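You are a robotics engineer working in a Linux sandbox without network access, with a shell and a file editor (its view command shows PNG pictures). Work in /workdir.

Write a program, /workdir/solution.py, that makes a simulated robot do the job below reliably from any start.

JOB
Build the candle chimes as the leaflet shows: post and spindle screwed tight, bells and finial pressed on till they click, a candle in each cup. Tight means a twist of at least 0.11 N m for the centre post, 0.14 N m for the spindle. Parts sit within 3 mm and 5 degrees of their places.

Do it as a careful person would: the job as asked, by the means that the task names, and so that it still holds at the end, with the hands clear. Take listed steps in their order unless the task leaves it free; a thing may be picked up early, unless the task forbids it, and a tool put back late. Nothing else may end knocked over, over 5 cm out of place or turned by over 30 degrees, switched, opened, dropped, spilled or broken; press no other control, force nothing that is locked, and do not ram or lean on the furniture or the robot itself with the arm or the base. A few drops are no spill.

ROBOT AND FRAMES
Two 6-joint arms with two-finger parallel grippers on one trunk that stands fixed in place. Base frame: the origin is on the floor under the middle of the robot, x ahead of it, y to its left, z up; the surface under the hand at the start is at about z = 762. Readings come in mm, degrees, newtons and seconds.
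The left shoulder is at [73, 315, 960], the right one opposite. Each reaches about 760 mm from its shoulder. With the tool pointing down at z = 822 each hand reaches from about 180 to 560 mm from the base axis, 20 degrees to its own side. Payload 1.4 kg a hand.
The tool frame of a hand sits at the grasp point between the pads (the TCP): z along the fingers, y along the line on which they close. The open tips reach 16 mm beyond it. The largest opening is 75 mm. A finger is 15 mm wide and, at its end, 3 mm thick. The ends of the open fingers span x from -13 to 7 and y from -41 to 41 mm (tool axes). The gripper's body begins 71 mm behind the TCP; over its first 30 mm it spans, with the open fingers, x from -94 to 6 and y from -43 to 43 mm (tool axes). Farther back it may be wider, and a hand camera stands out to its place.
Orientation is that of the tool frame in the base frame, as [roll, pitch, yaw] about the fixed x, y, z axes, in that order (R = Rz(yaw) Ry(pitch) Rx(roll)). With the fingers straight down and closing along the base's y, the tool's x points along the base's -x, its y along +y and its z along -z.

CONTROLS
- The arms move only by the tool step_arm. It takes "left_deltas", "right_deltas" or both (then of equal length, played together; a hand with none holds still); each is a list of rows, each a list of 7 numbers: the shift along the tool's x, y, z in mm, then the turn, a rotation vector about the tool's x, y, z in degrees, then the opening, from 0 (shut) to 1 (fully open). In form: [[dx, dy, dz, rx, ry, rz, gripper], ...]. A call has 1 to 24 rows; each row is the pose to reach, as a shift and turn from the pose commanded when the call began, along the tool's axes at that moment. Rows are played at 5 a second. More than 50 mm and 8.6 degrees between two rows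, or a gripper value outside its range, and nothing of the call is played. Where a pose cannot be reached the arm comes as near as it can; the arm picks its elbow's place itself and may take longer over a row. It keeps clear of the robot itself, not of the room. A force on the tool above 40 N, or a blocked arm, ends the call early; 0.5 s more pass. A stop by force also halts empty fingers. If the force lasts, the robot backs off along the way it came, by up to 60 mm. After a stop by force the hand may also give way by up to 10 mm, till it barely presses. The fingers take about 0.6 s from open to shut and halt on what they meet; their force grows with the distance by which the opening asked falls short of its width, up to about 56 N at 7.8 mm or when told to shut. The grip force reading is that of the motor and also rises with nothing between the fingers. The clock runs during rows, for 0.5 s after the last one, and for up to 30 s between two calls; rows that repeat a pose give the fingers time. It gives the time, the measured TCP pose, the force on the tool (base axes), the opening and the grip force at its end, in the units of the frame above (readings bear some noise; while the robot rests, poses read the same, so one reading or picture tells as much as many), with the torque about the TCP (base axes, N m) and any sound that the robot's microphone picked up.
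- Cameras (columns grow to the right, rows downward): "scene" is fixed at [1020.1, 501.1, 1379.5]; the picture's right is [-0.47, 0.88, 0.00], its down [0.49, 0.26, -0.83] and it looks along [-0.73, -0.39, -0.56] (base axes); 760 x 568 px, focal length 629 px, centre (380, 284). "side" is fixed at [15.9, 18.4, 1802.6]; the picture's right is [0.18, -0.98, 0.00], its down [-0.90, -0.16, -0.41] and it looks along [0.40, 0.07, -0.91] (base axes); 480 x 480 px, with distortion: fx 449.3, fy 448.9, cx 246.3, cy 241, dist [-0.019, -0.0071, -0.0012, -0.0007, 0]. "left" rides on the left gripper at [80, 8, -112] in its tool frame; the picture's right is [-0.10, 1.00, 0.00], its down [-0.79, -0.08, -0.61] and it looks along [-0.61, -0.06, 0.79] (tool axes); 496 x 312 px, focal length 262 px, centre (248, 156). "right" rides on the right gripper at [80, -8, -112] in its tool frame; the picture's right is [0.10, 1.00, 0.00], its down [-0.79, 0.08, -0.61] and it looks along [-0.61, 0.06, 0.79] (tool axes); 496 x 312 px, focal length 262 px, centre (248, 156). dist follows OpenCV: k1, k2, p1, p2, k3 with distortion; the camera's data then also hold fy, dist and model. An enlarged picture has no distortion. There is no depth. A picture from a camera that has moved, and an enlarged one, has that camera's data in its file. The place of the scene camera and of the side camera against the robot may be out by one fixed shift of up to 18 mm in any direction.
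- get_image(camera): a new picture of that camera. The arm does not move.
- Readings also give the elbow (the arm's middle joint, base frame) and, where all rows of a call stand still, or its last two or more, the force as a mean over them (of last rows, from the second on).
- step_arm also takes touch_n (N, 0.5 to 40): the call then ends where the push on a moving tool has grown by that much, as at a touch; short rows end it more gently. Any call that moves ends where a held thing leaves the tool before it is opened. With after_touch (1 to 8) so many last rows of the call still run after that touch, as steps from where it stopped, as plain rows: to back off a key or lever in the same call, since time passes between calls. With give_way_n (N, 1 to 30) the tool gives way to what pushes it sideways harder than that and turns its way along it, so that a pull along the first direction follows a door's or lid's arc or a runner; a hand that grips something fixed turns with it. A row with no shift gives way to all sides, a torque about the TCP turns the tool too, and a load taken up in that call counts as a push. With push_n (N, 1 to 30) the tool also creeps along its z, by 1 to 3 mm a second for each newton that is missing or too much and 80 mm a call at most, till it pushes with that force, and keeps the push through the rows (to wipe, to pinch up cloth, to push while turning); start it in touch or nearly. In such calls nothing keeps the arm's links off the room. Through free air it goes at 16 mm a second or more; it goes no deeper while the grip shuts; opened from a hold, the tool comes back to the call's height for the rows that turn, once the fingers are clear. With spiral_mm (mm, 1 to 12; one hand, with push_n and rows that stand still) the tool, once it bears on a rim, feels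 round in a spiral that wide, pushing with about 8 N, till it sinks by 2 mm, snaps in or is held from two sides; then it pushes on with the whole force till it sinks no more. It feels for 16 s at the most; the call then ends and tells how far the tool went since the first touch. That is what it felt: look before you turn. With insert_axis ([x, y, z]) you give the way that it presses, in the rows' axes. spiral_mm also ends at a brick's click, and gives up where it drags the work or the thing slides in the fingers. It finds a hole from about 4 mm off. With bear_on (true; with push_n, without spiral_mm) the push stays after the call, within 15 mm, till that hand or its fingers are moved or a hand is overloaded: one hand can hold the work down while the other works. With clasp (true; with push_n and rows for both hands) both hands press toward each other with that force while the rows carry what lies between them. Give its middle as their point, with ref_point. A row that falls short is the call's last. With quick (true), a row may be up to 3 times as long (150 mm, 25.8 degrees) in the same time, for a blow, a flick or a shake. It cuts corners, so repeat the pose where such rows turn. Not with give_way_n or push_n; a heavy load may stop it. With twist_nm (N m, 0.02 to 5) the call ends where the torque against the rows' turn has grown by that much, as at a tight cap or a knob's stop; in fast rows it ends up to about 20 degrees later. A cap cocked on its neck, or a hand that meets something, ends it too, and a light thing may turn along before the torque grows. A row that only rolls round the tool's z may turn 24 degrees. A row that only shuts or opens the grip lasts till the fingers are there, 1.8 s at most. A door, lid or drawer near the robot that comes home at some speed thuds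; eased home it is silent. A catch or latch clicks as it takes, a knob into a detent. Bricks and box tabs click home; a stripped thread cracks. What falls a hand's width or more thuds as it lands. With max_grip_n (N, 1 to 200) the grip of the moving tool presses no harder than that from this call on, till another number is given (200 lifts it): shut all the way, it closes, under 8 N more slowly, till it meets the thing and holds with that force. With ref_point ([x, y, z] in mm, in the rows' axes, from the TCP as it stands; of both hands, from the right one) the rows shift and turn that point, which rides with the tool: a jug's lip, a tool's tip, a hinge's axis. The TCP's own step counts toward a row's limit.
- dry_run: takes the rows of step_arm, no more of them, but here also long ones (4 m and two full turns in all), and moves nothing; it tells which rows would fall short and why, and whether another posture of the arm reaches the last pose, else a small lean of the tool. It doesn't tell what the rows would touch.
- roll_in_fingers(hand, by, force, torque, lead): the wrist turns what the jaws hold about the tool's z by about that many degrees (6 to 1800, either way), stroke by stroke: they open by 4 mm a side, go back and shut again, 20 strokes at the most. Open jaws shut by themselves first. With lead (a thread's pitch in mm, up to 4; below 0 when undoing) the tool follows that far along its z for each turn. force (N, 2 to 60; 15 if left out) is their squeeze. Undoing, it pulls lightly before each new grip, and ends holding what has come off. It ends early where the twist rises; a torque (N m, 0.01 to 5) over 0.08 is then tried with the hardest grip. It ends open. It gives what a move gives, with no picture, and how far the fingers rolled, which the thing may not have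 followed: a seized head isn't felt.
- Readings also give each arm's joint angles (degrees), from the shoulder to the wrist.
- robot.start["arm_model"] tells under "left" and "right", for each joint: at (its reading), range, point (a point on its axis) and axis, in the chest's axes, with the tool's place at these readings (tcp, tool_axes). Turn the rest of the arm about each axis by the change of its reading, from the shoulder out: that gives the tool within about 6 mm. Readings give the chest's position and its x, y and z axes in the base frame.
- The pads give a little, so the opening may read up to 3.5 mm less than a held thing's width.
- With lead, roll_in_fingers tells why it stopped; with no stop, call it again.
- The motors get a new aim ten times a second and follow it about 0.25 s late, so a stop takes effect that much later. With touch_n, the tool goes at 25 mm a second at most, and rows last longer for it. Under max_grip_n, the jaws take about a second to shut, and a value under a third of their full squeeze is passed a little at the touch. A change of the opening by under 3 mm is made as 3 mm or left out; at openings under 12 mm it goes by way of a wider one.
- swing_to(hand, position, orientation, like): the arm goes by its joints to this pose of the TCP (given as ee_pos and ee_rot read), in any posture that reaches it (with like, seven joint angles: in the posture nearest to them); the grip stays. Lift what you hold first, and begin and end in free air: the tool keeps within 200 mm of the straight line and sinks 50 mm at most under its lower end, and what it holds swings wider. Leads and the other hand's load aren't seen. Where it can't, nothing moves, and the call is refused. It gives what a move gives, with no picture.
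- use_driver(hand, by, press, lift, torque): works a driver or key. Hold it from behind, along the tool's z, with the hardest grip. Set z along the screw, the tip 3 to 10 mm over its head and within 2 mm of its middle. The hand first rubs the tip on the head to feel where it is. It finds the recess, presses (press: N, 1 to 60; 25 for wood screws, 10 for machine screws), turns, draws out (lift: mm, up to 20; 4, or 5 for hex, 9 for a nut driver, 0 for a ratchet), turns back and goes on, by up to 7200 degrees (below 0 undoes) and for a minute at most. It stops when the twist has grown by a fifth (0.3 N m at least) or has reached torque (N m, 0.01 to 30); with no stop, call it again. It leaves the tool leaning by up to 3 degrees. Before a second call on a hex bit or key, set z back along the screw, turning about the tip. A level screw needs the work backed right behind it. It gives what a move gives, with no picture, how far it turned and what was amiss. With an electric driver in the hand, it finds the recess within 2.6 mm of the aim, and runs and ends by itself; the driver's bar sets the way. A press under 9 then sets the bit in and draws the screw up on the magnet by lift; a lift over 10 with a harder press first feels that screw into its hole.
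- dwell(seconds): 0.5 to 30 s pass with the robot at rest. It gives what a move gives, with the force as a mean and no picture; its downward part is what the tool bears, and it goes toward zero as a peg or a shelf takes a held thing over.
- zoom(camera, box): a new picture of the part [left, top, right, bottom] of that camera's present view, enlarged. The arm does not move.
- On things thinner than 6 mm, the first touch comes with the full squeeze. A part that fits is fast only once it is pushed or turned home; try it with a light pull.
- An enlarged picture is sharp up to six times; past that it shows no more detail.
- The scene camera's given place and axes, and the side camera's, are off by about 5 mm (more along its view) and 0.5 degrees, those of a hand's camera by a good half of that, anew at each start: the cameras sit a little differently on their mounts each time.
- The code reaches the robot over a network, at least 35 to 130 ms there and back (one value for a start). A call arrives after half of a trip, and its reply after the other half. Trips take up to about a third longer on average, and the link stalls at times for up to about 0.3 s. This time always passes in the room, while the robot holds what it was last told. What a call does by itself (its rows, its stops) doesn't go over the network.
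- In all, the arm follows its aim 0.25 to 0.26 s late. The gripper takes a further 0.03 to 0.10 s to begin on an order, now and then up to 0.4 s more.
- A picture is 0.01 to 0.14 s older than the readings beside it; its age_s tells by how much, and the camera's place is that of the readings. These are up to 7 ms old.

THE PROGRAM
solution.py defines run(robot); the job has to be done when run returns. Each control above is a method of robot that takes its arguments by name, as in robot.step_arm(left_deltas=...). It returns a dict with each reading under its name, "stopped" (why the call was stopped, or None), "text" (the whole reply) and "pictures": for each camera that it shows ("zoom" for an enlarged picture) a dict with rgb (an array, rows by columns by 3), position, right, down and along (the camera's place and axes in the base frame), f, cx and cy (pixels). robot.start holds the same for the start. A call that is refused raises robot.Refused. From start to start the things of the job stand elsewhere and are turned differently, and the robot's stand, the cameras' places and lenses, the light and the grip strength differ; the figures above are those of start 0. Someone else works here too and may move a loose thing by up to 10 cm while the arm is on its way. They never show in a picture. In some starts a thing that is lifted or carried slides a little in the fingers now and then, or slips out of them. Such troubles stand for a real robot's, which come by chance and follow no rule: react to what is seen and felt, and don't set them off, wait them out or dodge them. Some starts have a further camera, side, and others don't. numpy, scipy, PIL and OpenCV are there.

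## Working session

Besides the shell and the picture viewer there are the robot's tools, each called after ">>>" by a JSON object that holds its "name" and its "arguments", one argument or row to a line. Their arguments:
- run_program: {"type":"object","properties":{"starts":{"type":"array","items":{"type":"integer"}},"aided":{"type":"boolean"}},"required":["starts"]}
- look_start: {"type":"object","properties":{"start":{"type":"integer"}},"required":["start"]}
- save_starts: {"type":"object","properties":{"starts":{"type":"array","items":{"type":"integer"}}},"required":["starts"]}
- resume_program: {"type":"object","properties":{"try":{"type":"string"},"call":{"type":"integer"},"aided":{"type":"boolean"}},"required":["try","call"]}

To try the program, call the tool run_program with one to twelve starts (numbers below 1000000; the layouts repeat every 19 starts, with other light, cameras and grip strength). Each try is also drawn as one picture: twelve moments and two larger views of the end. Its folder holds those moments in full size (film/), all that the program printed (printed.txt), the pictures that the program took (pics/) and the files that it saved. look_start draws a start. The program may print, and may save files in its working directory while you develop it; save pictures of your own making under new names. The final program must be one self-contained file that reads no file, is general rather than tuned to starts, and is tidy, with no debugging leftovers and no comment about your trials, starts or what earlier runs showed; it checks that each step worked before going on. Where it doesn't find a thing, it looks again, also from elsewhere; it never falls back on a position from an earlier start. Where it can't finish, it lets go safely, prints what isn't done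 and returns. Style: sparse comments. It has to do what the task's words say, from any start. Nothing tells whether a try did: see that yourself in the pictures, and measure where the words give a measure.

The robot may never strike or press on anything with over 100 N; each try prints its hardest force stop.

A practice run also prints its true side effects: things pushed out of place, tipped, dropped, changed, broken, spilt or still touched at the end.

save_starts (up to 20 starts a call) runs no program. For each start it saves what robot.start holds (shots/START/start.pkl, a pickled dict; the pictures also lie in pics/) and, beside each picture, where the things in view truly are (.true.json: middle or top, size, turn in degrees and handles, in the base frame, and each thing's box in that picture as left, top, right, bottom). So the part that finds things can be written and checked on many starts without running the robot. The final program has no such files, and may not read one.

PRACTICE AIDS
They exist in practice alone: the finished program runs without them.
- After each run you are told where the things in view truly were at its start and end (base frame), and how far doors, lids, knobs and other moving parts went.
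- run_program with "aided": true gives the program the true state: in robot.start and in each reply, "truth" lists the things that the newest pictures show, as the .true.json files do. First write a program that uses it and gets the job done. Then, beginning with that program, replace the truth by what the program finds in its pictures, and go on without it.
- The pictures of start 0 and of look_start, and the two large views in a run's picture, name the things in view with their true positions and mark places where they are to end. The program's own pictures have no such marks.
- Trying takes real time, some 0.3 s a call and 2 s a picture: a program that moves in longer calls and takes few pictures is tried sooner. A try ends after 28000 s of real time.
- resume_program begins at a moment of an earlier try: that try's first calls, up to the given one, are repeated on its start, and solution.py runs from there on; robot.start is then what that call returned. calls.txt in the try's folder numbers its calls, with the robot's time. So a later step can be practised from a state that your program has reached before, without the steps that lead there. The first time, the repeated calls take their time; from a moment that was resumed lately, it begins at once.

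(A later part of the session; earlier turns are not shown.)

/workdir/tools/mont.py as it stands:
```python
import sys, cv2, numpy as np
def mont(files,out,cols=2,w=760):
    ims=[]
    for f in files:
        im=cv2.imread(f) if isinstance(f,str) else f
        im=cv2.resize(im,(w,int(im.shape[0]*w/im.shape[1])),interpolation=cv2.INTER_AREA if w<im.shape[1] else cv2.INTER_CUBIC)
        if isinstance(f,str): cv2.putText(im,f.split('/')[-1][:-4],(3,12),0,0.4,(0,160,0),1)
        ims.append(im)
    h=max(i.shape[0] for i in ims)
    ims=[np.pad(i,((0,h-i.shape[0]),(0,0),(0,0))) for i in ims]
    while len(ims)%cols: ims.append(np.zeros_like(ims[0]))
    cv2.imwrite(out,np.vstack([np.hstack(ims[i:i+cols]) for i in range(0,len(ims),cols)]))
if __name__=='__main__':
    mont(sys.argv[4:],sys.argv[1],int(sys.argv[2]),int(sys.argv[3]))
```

```bash
cd /workdir && grep "^  #2[3-9][0-9] \|^  #3[01][0-9] \|hover\|sunk" runs/040_start123/log.txt | sed -n 3,82p | cut -c1-100; cd runs/040_start123; python3 ../../tools/mont.py /tmp/m.png 3 500 v0231_left.jpg v0240_left.jpg v0250_left.jpg v0260_left.jpg v0285_left.jpg v0336_left.jpg
```

```text
  #230 t376 L6 47.5mm 0.3d g0 > 561.3 270.5 881.7 F-6,1,-2 M0.04 op11.8 sq12   
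  #232 t380 L16 368.9mm 73.3d g0 > 426.8 -68.3 874.2 F1,-0,-0 M-0.04 op11.8 sq13   
  #235 t382 L2 10.2mm 1.4d g0 > 424.2 -67.9 861.8 F3,-3,-0 M0.00 op11.8 sq12   
  #236 t383 L1 0.4mm 0.2d g0 > 424.2 -67.8 862.1 F2,-2,-0 M0.00 op11.8 sq13   
  #237 t384 L1 0.5mm 0.1d g0 > 424.2 -67.8 862.1 F2,-2,-1 M-0.01 op11.8 sq13   
  #238 t385 L1 0.2mm 0.1d g0 > 424.2 -67.9 862.1 F1,-1,-0 M-0.05 op11.8 sq13   
  #239 t386 L1 0.1mm 0.1d g0 > 424.2 -67.9 862.1 F1,-1,-0 M0.00 op11.8 sq13   
  #242 t388 L1 0.6mm 0.1d g0 > 424.4 -68.0 861.7 F2,-0,-0 M-0.02 op11.8 sq13   
  #243 t389 L1 0.2mm 0.0d g0 > 424.4 -68.0 861.7 F0,-1,-1 M-0.03 op11.8 sq12   
  #244 t390 L1 0.2mm 0.0d g0 > 425.9 -68.0 863.7 F8,-7,0 M-0.01 op11.8 sq12   
  #245 t391 L1 0.7mm 0.1d g0 > 424.2 -69.2 863.1 F2,-1,0 M0.02 op11.8 sq12   
  #246 t391 L1 0.4mm 0.1d g0 > 424.2 -69.2 863.0 F2,-1,0 M-0.01 op11.8 sq13   
 hover -0.5,-2.0,18.8 tilt 0.0 yaw 0 
  #247 t393 L3 4.2mm 0.0d g0 > 423.8 -68.8 860.6 F-0,1,-1 M0.00 op11.8 sq13   
  #248 t394 L3 2.9mm 0.0d g0 > 423.7 -69.0 860.5 F2,-2,3 M-0.01 op11.8 sq13   
  #249 t396 L5 2.5mm 0.0d g0 > 423.8 -68.6 860.2 F1,-1,2 M0.00 op11.8 sq13   
 sunk -0.4,-1.4,16.0 tilt 0.1 yaw 0 
  #252 t397 L2 10.9mm 0.1d g0 > 424.5 -68.4 865.2 F2,-2,-1 M-0.01 op11.8 sq13   
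  #255 t399 L1 2.2mm 0.5d g0 > 423.5 -68.3 864.7 F0,-0,-0 M0.03 op11.8 sq13   
  #256 t400 L1 0.6mm 0.1d g0 > 424.1 -67.6 866.7 F6,-5,0 M0.02 op11.8 sq12   
  #257 t401 L1 0.9mm 0.1d g0 > 423.4 -68.2 866.1 F1,-0,-0 M-0.03 op11.8 sq13   
  #258 t402 L1 0.5mm 0.1d g0 > 423.4 -68.2 866.2 F0,-0,-1 M0.01 op11.8 sq12   
  #259 t403 L1 0.5mm 0.0d g0 > 423.1 -68.5 866.2 F-0,1,-1 M0.01 op11.8 sq13   
  #262 t404 L1 0.7mm 0.2d g0 > 422.6 -68.7 866.2 F1,-2,1 M-0.03 op11.8 sq13   
  #263 t405 L1 1.0mm 0.2d g0 > 423.9 -68.0 867.1 F2,-1,-1 M-0.01 op11.8 sq13   
  #264 t406 L1 1.2mm 0.3d g0 > 424.0 -68.8 867.8 F-5,6,-1 M-0.03 op11.8 sq12   
  #265 t407 L1 0.6mm 0.1d g0 > 425.7 -69.6 867.5 F1,-1,-0 M0.04 op11.8 sq12   
  #266 t408 L1 0.8mm 0.2d g0 > 425.3 -69.3 867.1 F-0,1,-1 M0.00 op11.8 sq12   
 hover 0.3,-3.4,22.8 tilt 0.4 yaw -0 
  #267 t409 L3 1.0mm 0.1d g0 > 425.3 -68.3 865.2 F-1,1,-0 M-0.02 op11.8 sq12   
  #268 t410 L3 2.8mm 0.0d g0 > 424.4 -69.1 864.5 F1,-0,-0 M0.01 op11.8 sq12   
  #269 t412 L5 2.6mm 0.1d g0 > 426.6 -69.2 865.3 F4,-4,2 M0.02 op11.8 sq13   
 sunk 1.3,-4.5,21.1 tilt 0.7 yaw -0 
  #272 t413 L1 7.6mm 0.6d g0 > 426.2 -70.9 865.9 F-4,4,-2 M0.03 op11.8 sq13   
  #275 t415 L1 5.1mm 1.1d g0 > 423.9 -69.3 865.8 F-0,1,0 M-0.01 op11.8 sq13   
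  #276 t416 L1 0.6mm 0.1d g0 > 423.6 -68.3 865.0 F1,-1,-0 M0.01 op11.8 sq13   
  #277 t417 L1 0.5mm 0.1d g0 > 423.6 -68.2 864.9 F0,-2,0 M0.04 op11.8 sq12   
  #278 t418 L1 0.4mm 0.1d g0 > 423.3 -68.0 864.6 F-1,1,-1 M0.02 op11.8 sq12   
  #281 t419 L1 0.7mm 0.1d g0 > 423.7 -67.7 865.5 F-7,6,-2 M0.04 op11.8 sq12   
 hover -0.2,0.1,21.0 tilt 0.2 yaw -1 
  #282 t420 L2 2.5mm 0.3d g0 > 425.4 -68.4 864.9 F-5,4,-1 M-0.01 op11.8 sq13   
  #283 t422 L4 2.6mm 0.2d g0 > 425.6 -69.3 863.4 F6,-5,0 M0.01 op11.8 sq12   
  #284 t424 L5 3.6mm 0.1d g0 > 425.1 -69.5 862.2 F1,-0,1 M0.01 op11.8 sq13   
 sunk -0.1,-3.0,17.7 tilt 0.5 yaw -1 
  #287 t425 L2 9.7mm 0.4d g0 > 426.1 -71.8 866.0 F-5,5,-2 M-0.03 op11.8 sq13   
  #290 t427 L2 4.1mm 0.5d g0 > 425.2 -67.6 864.7 F3,-4,-0 M0.02 op11.8 sq13   
  #291 t428 L1 0.9mm 0.1d g0 > 424.8 -67.9 864.3 F1,-0,1 M-0.02 op11.8 sq12   
  #292 t429 L1 0.4mm 0.1d g0 > 424.8 -67.9 864.3 F-1,0,-1 M-0.02 op11.8 sq12   
  #293 t430 L1 0.5mm 0.1d g0 > 424.8 -67.9 864.4 F-1,-0,-1 M-0.01 op11.8 sq13   
  #294 t431 L1 0.5mm 0.1d g0 > 424.6 -68.9 865.6 F-1,1,-1 M0.02 op11.8 sq13   
  #297 t432 L1 1.0mm 0.0d g0 > 424.7 -68.8 865.2 F-0,1,-1 M0.04 op11.8 sq13   
  #298 t433 L1 0.0mm 0.0d g0 > 426.4 -68.7 867.0 F4,-6,-1 M0.00 op11.8 sq13   
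  #299 t434 L1 0.7mm 0.2d g0 > 425.4 -69.1 866.6 F1,-0,-1 M-0.02 op11.8 sq12   
  #300 t435 L1 0.4mm 0.1d g0 > 424.4 -68.1 865.4 F2,-2,0 M0.04 op11.8 sq12   
  #301 t436 L1 0.3mm 0.1d g0 > 424.2 -68.2 865.2 F-0,-1,0 M-0.05 op11.8 sq13   
  #304 t437 L1 0.2mm 0.1d g0 > 423.9 -67.8 865.4 F7,-6,0 M0.00 op11.8 sq12   
  #305 t438 L1 0.9mm 0.2d g0 > 423.2 -67.9 864.7 F2,-2,0 M0.02 op11.8 sq13   
  #306 t439 L1 1.0mm 0.2d g0 > 422.5 -66.9 864.7 F-1,3,-1 M-0.01 op11.8 sq13   
 hover -0.0,0.4,20.2 tilt 0.3 yaw -1 
  #309 t441 L2 3.1mm 0.3d g0 > 423.7 -67.7 863.9 F-0,0,-0 M0.05 op11.8 sq12   
  #310 t442 L4 2.6mm 0.2d g0 > 424.9 -69.3 862.5 F2,-2,1 M-0.04 op11.8 sq12   
  #311 t444 L5 5.2mm 0.4d g0 > 424.9 -69.0 862.6 F6,-6,3 M-0.04 op11.8 sq12   
 sunk 0.3,-4.1,18.0 tilt 0.8 yaw -1 
  #314 t446 L2 9.7mm 0.6d g0 > 424.5 -69.2 865.2 F-2,2,-0 M0.04 op11.8 sq12   
  #317 t448 L1 1.8mm 0.8d g0 > 423.4 -70.4 868.0 F-7,6,-1 M-0.03 op11.8 sq12   
  #318 t448 L1 1.8mm 0.3d g0 > 424.0 -69.1 867.7 F-4,4,-1 M0.00 op11.8 sq12   
  #319 t449 L1 2.0mm 0.4d g0 > 423.4 -70.2 868.6 F-6,4,-2 M-0.03 op11.8 sq13   
 hover -0.2,-3.2,22.0 tilt 0.5 yaw -2 
 sunk -0.8,-6.8,17.9 tilt 1.3 yaw -2 
 hover 0.4,-1.7,21.2 tilt 0.2 yaw -3 
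 sunk -0.8,-6.2,18.1 tilt 1.2 yaw -3 
 hover 0.1,-2.0,20.6 tilt 0.2 yaw -3 
 sunk 0.2,-4.1,17.2 tilt 0.6 yaw -3 
 hover -0.2,0.4,19.8 tilt 0.1 yaw -3 
 sunk 0.4,-2.1,16.5 tilt 0.4 yaw -3 
 hover 0.0,-3.9,23.6 tilt 0.5 yaw -3 
 sunk -0.0,-0.6,-0.1 tilt 0.1 yaw -3 
 hover -0.0,0.2,18.4 tilt 0.4 yaw 0 
 sunk -0.1,-0.4,-0.7 tilt 0.1 yaw 1 
 hover -0.6,0.4,23.2 tilt 0.1 yaw 0 
```

View /tmp/m.png

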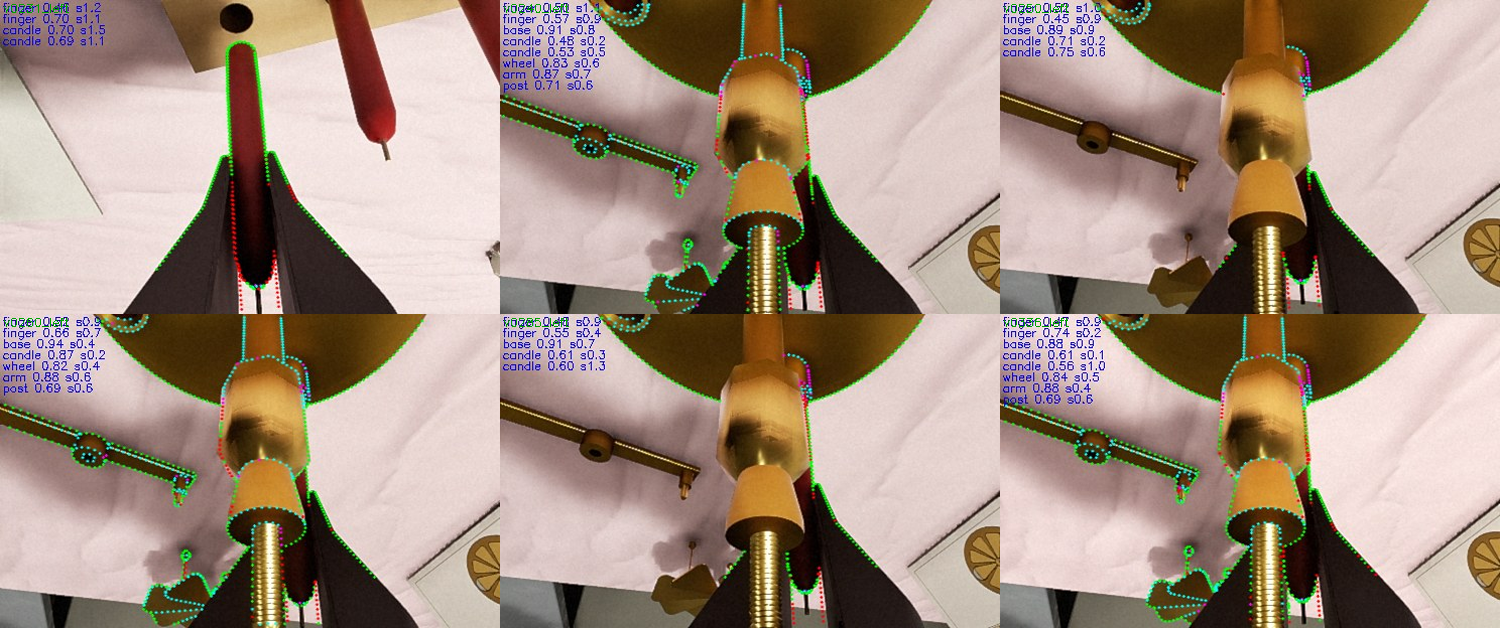

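```bash
cd /workdir && cp -r src src_v8 && wc -l src/*.py && cat mk.sh && cat exp/cfg.py && cat src/handle.py
```

```text
   187 src/arm.py
   109 src/belief.py
   327 src/cell.py
   366 src/find.py
    98 src/geom.py
   384 src/handle.py
   473 src/job.py
    69 src/parts.py
   139 src/shape.py
   202 src/sight.py
  2354 total
#!/bin/bash
# usage: mk.sh [extra files...]  builds solution.py
cd /workdir; : > solution.py
for f in $(cat order.txt); do [ -f src/$f.py ] && { cat src/$f.py; printf '\n\n'; } >> solution.py; done
for f in "$@"; do cat $f >> solution.py; printf '\n\n' >> solution.py; done
python3 - <<'P'
s=open('/workdir/solution.py').read().rstrip()+'\n'; open('/workdir/solution.py','w').write(s); compile(s,'s','exec')
P
UNTIL=99
NO_SIDE=lambda st: int(abs(st['left_ee_pos'][0])*10)%3==0
FINGER_EDGE = np.array([[5.9, 0, 16], [-6.7, 0, 16], [7, 0, -13.4]])

Grip = collections.namedtuple("Grip", "width lowest force leans yaws", defaults=[range(0, 360, 20)])
FLATS = range(0, 360, 45)
HUB_FLATS = [corner + turn for corner in FLATS for turn in (15, 22.5, 30)]
GRIPS = dict(post=Grip(20.5, 69.0, 25, (0, 15, 30, 45), FLATS), candle=Grip(12.4, 58.0, 12, (0, 15, 22, 30, 45, 60)),
             arm=Grip(18.0, 5.5, 25, (0, -12, 15, 30, 42), HUB_FLATS), bell=Grip(14.0, 16.8, 50, (10, 0, 20, 28, 45)),
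             wheel=Grip(16.0, 61.0, 25, (0, 15, 30, 45, 55)), spindle=Grip(21.0, 1.0, 30, (0, -12, 30, 45, 60), FLATS),
             finial=Grip(18.0, 1.5, 50, (12, 20, 25, 30, 36, 45)), peg=Grip(8.6, 5.5, 30, ()))
Option = collections.namedtuple("Option", "score arm grip stops")
LYING_LEANS = (55, 68, 78, 90, 105, -35, -45)
TWISTS = dict(arm=(0, 11, -11, 22, -22))
PEGS = [pose([side * PEG_RADIUS, 0, 0]) for side in (1, -1)]
SLANTS = (0, 18, -18, 36, -36, 54, -54, 70, -70, 86, -86)


class Lost(Trouble):
    def __init__(self, part):
        super().__init__(f"the {part.name} isn't where it was")
        self.part = part


def lying(part):
    return tilt(part.world()) > 70


def handles(part):
    """The kind of grip for the part, and the frames about whose z it is gripped; a fallen arm is taken by a peg."""
    if part.name == "arm" and lying(part):
        return "peg", PEGS
    return part.name, [np.eye(4)]


def grip_of(part):
    return GRIPS[handles(part)[0]]


def grip_on(name, yaw, pitch, beyond=np.inf):
    """The tool's pose in the frame of a part; its fingers reach no farther than beyond past the part's axis."""
    R = tool_rot(yaw, pitch)
    edge = (FINGER_EDGE - PAD) @ R.T
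    back = max(0.0, edge[:, 0].max() - beyond)
    return pose(UP * (GRIPS[name].lowest - edge[:, 2].min()) - R @ PAD - [back, 0, 0], R)


def bed_height(part, point):
    """The height of what a lying part rests on, under this point of its axis."""
    underside = point[2] - grip_of(part).width / 2
    return underside if underside > TABLE + 4 else TABLE


def grips_for(part):
    """Grips in the part's frame, each with how awkward it is."""
    (kind, frames), grip, T = handles(part), grip_of(part), part.world()
    if not lying(part):
        return [(grip_on(kind, yaw, pitch), abs(pitch - grip.leans[0])) for pitch in grip.leans for yaw in grip.yaws]
    down, grips = pose(R=yaw_rot(heading(-T[2, :3]))), []
    for F, pitch in itertools.product(frames, LYING_LEANS):
        middle = apply(T @ F, UP * (grip.lowest + 7))
        beyond = middle[2] - bed_height(part, middle) - 2
        grips.append((F @ down @ grip_on(kind, 0 if pitch > 0 else 180, pitch, beyond), abs(abs(pitch) - 80)))
    return grips


def rough_grips(part):
    """Grips that are only good for moving a part; one that lies may be taken at a slant, the finger passing beside its axis."""
    if not lying(part):
        return grips_for(part)
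    grip, T, grips = grip_of(part), part.world(), []
    middles = [apply(T @ F, UP * (grip.lowest + 7)) for F in handles(part)[1]]
    tips = np.vstack([FINGER_EDGE + [0, side * (grip.width / 2 + 14), 0] for side in (1, -1)])
    for middle, end, slant, pitch, roll in itertools.product(middles, (0, 180), SLANTS, (-30, -15, 0, 15, 30, 42), (-10, 0, 10)):
        yaw = heading(T[:3, 2]) + end + slant
        R = yaw_rot(yaw) @ rot([np.radians(roll), 0, 0]) @ tool_rot(0, pitch)
        aside = level(yaw) * (1 if end else -1) * max(0.0, 10 - 12 * np.tan(np.radians(90 - abs(slant))))
        tool = pose(middle + aside - R @ PAD, R)
        tool = shifted(tool, UP * max(0.0, bed_height(part, middle) + 2 - apply(tool, tips)[:, 2].min()))
        grips.append((inv(T) @ tool, abs(pitch) + 2.5 * abs(slant) + 5 * abs(roll)))
    return grips


def headroom(part, G):
    """How far a grip must be raised for the fingertips to be well over the part."""
    top = apply(part.world(), part.shape.cloud)[:, 2].max()
    return max(45.0, top + 15 - apply(part.world() @ G, FINGER_EDGE)[:, 2].min())


def offset(part, holder, local):
    return inv(holder.world() @ local) @ part.world()


def slant_of(arm, part):
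    """By how much a lying part must turn on the table to be square to the fingers."""
    return wrap(heading(arm.tool()[:3, 1]) + 90 - heading(part.world()[:3, 2]), 180) if lying(part) else 0.0


def width_in_fingers(part, T):
    """How wide the part is between the pads, at this pose in the hand."""
    points = apply(T, part.shape.cloud)
    between = points[np.all(np.abs(points - [PAD[0], 0, 0]) < [9, 25, 13.5], axis=1)]
    return np.ptp(between[:, 1]) if len(between) else 0.0


def best_first(rows):
    return sorted((row for row in rows if row[0] is not None), key=lambda row: -row[0])


class Handler(Finder):
    """Takes parts up and sets them down."""

    def __init__(self, robot):
        super().__init__(robot)
        self.rest, self.haunts, self.doubted = None, collections.defaultdict(list), set()

    def rate(self, arm, T, rise, opening, cloud):
        """How good a pose of the tool is, with the way up from it; None if it is not possible."""
        q, above = arm.solve(T, 5), arm.solve(shifted(T, UP * rise), 4)
        if q is None or above is None or any(max(np.divide(gap(T, bad), (20, 10))) < 1 for bad in arm.refused):
            return None
        room = min(arm.clearance(p, opening, cloud, floor=-6) for p in (q, above))
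        slack = min(map(arm.linkage.slack, (q, above)))
        if room < 0.5:
            return None
        twist = 0.03 * abs(np.degrees(q[5])) + 0.1 * abs(np.degrees(q[4]) - 90)
        return 12 * np.log(min(room, 15)) + 6 * np.log(min(slack, 25)) - twist

    def picks(self, arm, part, grips):
        """Scores and grips by which this hand can take the part, best first; of an upright round one, one for each lean."""
        cloud, best = self.cloud(arm, alone=True), {}
        for k, (G, awkward) in enumerate(grips):
            score = self.rate(arm, part.world() @ G, headroom(part, G), grip_of(part).width + 22, cloud)
            key = k if part.name == "arm" or lying(part) else round(tilt(G))
            if score is not None and score - 0.15 * awkward > best.get(key, [-np.inf])[0]:
                best[key] = (score - 0.15 * awkward, G)
        return best_first(best.values())

    def best_seat(self, arm, part, G, seats, rise):
        """The score and the seat that suit this grip best, or None."""
        cloud = self.cloud(arm, [part], alone=True)
        rated = best_first((self.rate(arm, seat @ G, rise, grip_of(part).width + 10, cloud), seat) for seat in seats)
        return rated[0] if rated else None

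    def takes(self, arm, T, rise):
        """Whether the robot would take this pose and the one above it; a refusal is kept in mind."""
        self.park(self.other(arm))
        if all(self.allowed(arm, arm.solve(shifted(T, UP * height))) for height in (0, rise)):
            return True
        arm.refused.append(T)
        return False

    def choose(self, options, *arguments):
        """The best of the options that the robot would take."""
        for arm in self.arms:
            arm.refused.clear()
        for _ in range(6):
            rows = best_first(options(*arguments))[:5]
            best = next((row for row in rows if all(self.takes(row.arm, *stop) for stop in row.stops)), None)
            if best or not rows:
                return best
        return None

    def grip_options(self, part, seats, rise):
        options = []
        for arm in self.arms:
            for here, G in self.picks(arm, part, grips_for(part))[:16]:
                there = self.best_seat(arm, part, G, seats, rise)
                if there:
                    options.append(Option(here + there[0], arm, G, [(part.world() @ G, headroom(part, G)), (there[1] @ G, rise)]))
        return options

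    def onward(self, part, seats, rise):
        """The scores, hands and grips by which the part is best brought to a seat, wherever it may lie."""
        ways = []
        for arm, (G, awkward) in itertools.product(self.arms, grips_for(part)[::1 if lying(part) else 3]):
            there = self.best_seat(arm, part, G, seats, rise)
            if there:
                ways.append((there[0] - 0.15 * awkward, arm, G))
        return [way for arm in self.arms for way in best_first(way for way in ways if way[1] is arm)[:2]]

    def places(self, part, rest, onward):
        """Scores and poses, rest shifted and turned, in which the part has free table around it and can be taken onward."""
        others = cKDTree(np.vstack([apply(thing.world(), thing.shape.cloud)[:, :2] for thing in self.things if thing is not part]))
        clouds = {arm: self.cloud(arm, [part], alone=True) for arm in self.arms}
        middle = apply(rest, (part.shape.corners.min(0) + part.shape.corners.max(0)) / 2)
        free, places = [], []
        for (x, y), yaw in itertools.product(self.area, range(0, 360, 30)):
            shift = [x, y, middle[2]] - middle
            place = shifted(turned_about(rest, middle, UP * np.radians(yaw)), shift)
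            room = others.query(apply(place, part.shape.cloud[::3])[:, :2], distance_upper_bound=50)[0].min()
            free.append((0.2 * min(room - 50, 0) - 0.02 * np.linalg.norm(shift) if room > 19 else None, place))
        free = best_first(free)
        for ease, place in free[:48] + [free[48 + k] for k in self.random.permutation(len(free[48:]))[:140]]:
            again = [(self.rate(arm, place @ G, 45, grip_of(part).width + 22, clouds[arm]), there) for there, arm, G in onward]
            places.append((max((ease + here + there for here, there in again if here is not None), default=None if onward else ease), place))
        return best_first(places)

    def best_place(self, arm, part, G, places):
        """The first of the places at which this hand can well let go of the part, with its score; or None."""
        cloud, best = self.cloud(arm, [part], alone=True), None
        for score, place in places:
            if best and best[0] > score:
                break
            down = self.rate(arm, place @ G, 45, grip_of(part).width + 18, cloud)
            if down is not None and (best is None or score + min(0.0, down - 36) > best[0]):
                best = (score + min(0.0, down - 36), place)
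        return best

    def moving_options(self, part, places):
        options = []
        for arm in self.arms:
            for here, G in self.picks(arm, part, rough_grips(part))[:5]:
                there = self.best_place(arm, part, G, places)
                if there:
                    options.append(Option(there[0] + 0.7 * (here - 44), arm, G, [(part.world() @ G, headroom(part, G)), (there[1] @ G, 45)]))
        return options

    def check(self, arm, part):
        """Make sure that the part is where it is thought to be, from just over it."""
        support = self.watch(arm, [part], self.things)[0]
        if support is None:
            return self.review(part)
        if part.parent is None and (support < 0.6 or lying(part)):
            before = self.belief.save()
            self.forget(part)
            if self.detect(self.chart(arm.name), part, max(0.58, support + 0.08), True):
                raise Trouble(f"the {part.name} lies otherwise")
            self.belief.restore(before)
            self.things += self.family(part)
        if support < 0.5:
            raise Lost(part)
        return self.review(part)

    def review(self, but=None):
        """See that nothing else that stands loose has been moved."""
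        view = self.shoot(self.fixed[0])
        for thing in self.things:
            loose = thing.parent is None or (thing.name == "candle" and thing.parent is self.base)
            if not loose or thing in (self.leaflet, but, *self.doubted) or self.seen_share(self.fixed[0], thing) < 0.8:
                continue
            if not self.match(view, thing, 0.4) and not any(self.look(camera, [thing])[0] for camera in self.fixed):
                self.doubted.add(thing)
                raise Lost(thing)

    def approach(self, arm, part, G):
        """Bring the open hand down around the part, looking on the way."""
        self.park(self.other(arm))
        self.jaws(arm, grip_of(part).width + 24)
        self.travel(arm, self.over(arm, part.world() @ G, headroom(part, G)))
        self.check(arm, part)
        for height in (16, 2):
            if self.line(arm, shifted(part.world() @ G, UP * height), step=8, touch_n=18):
                raise Trouble(f"the hand met something over the {part.name}")
            if self.look(arm.name, [part], self.things if height > 2 else ())[0] == 0 and not self.second_look([part])[0]:
                raise Lost(part)
        self.settle(arm, part.world() @ G, 1.0, 3)

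    def firm(self, arm, part):
        """Whether the fingers hold the part squarely and where they should."""
        return -4.5 < arm.opening - grip_of(part).width < 3 and abs(slant_of(arm, part)) < 12

    def close(self, arm, part, force):
        self.jaws(arm, 0, rest=3, max_grip_n=force)
        if arm.opening < 2.5:
            self.haunts[part] = []
            raise Lost(part)
        if not -4.5 < arm.opening - grip_of(part).width < 3 + 0.3 * abs(slant_of(arm, part)):
            raise Trouble(f"the fingers missed the {part.name}")

    def grasp(self, arm, part, G):
        self.approach(arm, part, G)
        self.close(arm, part, grip_of(part).force)
        self.rest = part.world()
        self.haunts[part] = [(part.parent, part.T)] if part.parent else []
        self.belief.hand_over(part, arm.hand)
        arm.held, arm.held_at = part, arm.opening
        pad, slant = arm.tool() @ pose(PAD), slant_of(arm, part)
        if abs(slant) > (45 if arm.opening < grip_of(part).width + 1.5 else 8):
            return self.belief.loosen(part, doubt([2, 3, 1], [3, 3, 10]), pad)
        part.T = inv(arm.tool()) @ turned_about(part.world(), pad[:3, 3], UP * np.radians(slant))
        self.belief.loosen(part, doubt([0.8, 3, 0.8], [3, 1.5, 5]), pad)
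        for z in (0, 20):
            handle = min((part.T @ F for F in handles(part)[1]), key=lambda T: abs(T[1, 3]))
            point = apply(handle, apply(inv(handle), PAD) * UP + UP * z)
            M = (at_frame(arm.tool() @ pose(point)) @ self.belief.relative(part, arm.hand))[1:2]
            self.belief.measure(M, -point[1:2], [0.3])

    def lift(self, arm, part, G):
        self.grasp(arm, part, G)
        self.rise(arm, 44)
        if not self.look(arm.name, [part])[0]:
            self.refit(arm)

    def refit(self, arm):
        """Find the held part anew, as it may have slid, swung or turned in the fingers. Tells whether it was found."""
        part, chart, before = arm.held, self.chart(arm.name), self.belief.save()
        pad, hand, guesses = arm.tool() @ pose(PAD), inv(arm.tool()), []
        for start, swing in itertools.product(spun(part.world(), TWISTS.get(part.name, [0])), range(-80, 81, 8)):
            T = turned_about(start, pad[:3, 3], pad[:3, 1] * np.radians(swing))
            part.T = hand @ T
            shifts = np.array([T[:3, 2] * along + np.cross(T[:3, 2], pad[:3, 1]) * across
                               for along in range(-50, 15, 2) for across in (-6, -3, 0, 3, 6)])
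            scores = chart.score(*outline([part], chart.view.eye()), shifts, 1.5)
            ranked = ((scores[k], hand @ shifted(T, shifts[k])) for k in np.argsort(-scores))
            guesses += itertools.islice((guess for guess in ranked if abs(width_in_fingers(part, guess[1]) - arm.opening - 1) < 3), 1)
        best = (0.55, before)
        for _, T in best_first(guesses)[:4]:
            self.belief.restore(before)
            self.belief.put(part, T, doubt([2.5, 1, 2.5], [1.5, 4, 4 if part.name in TWISTS else 1.5]), arm.hand)
            support = self.match(chart.live, part) or 0.0
            if support > best[0] and abs(width_in_fingers(part, part.T) - arm.opening) < 6:
                best = (support, self.belief.save())
        self.belief.restore(best[1])
        return best[1] is not before

    def take(self, part, seats, rise):
        """Get the part into a hand that can bring it to one of the seats, laying it anew first if need be."""
        for arm in self.arms:
            if arm.held is part:
                if self.firm(arm, part) and self.best_seat(arm, part, inv(part.T), seats, rise - 10):
                    return arm
                self.put_aside(arm)
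        direct = self.choose(self.grip_options, part, seats, rise)
        if (direct is None or direct.score < 68) and part.parent is None:
            if self.move(part, self.onward(part, seats, rise), direct.score + 8 if direct else -np.inf):
                direct = self.choose(self.grip_options, part, seats, rise)
        if direct is None:
            raise Trouble(f"no way to take the {part.name}")
        self.lift(direct.arm, part, direct.grip)
        return direct.arm

    def move(self, part, onward, least=-np.inf):
        """Lay the part where it can be taken in one of the onward ways, if that scores at least so much."""
        places = self.places(part, part.world(), onward)
        best = self.choose(self.moving_options, part, places)
        if best is None or best.score < least:
            return False
        self.lift(best.arm, part, best.grip)
        self.put_aside(best.arm, places)
        return True

    def put_aside(self, arm, places=None):
        """Set the held part down on the table as it lay before, or else as it hangs."""
        part, G = arm.held, inv(arm.held.T)
        best = places and self.best_place(arm, part, G, places)
        for rest in (self.rest, part.world()):
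            lowest = np.r_[apply(rest, part.shape.corners), apply(rest @ G, FINGER_EDGE)][:, 2].min()
            best = best or self.best_place(arm, part, G, self.places(part, shifted(rest, UP * (TABLE - lowest)), []))
        if best is None:
            raise Trouble(f"no place to set the {part.name} down")
        place = best[1]
        self.travel(arm, shifted(place @ G, UP * 45))
        self.look(arm.name, [part])
        self.line(arm, shifted(self.aim(arm, place), UP * 8), step=8, touch_n=18)
        self.sink(arm, Node(np.eye(4)), place)
        self.release(arm, None, doubt([3, 3, 3], [4, 4, 6]))
        if not lying(part):
            self.belief.tie(part, None, place, [np.inf, np.inf, 0.3, 0.3, 0.3, np.inf])
        self.check(arm, part)

    def aim(self, arm, seat):
        """The tool's pose that puts the held part on the seat; one that is round keeps its heading."""
        T = arm.held.world()
        R = seat[:3, :3] if arm.held.name == "arm" else rot(np.cross(T[:3, 2], seat[:3, 2])) @ T[:3, :3]
        return pose(seat[:3, 3], R) @ inv(arm.held.T)

    def sink(self, arm, holder, local):
        """Go down in short steps till the part is seated or something holds it up."""
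        def height():
            return arm.held.world()[2, 3] - (holder.world() @ local)[2, 3]

        goal = height()
        while goal > -3.5 and height() - goal < 5.5:
            goal = max(goal - 3.0, -3.5)
            self.line(arm, shifted(self.aim(arm, holder.world() @ local), UP * goal), step=1.6, rest=0)

    def release(self, arm, holder, cov):
        part, G = arm.held, inv(arm.held.T)
        self.belief.hand_over(part, holder)
        arm.held = None
        self.command(arm, [arm.q + arm.lead / 2])
        self.jaws(arm, grip_of(part).width + 16, rest=3)
        self.belief.loosen(part, cov, pose(part.middle()))
        if self.rise(arm, headroom(part, G)):
            self.back_off(arm)
```

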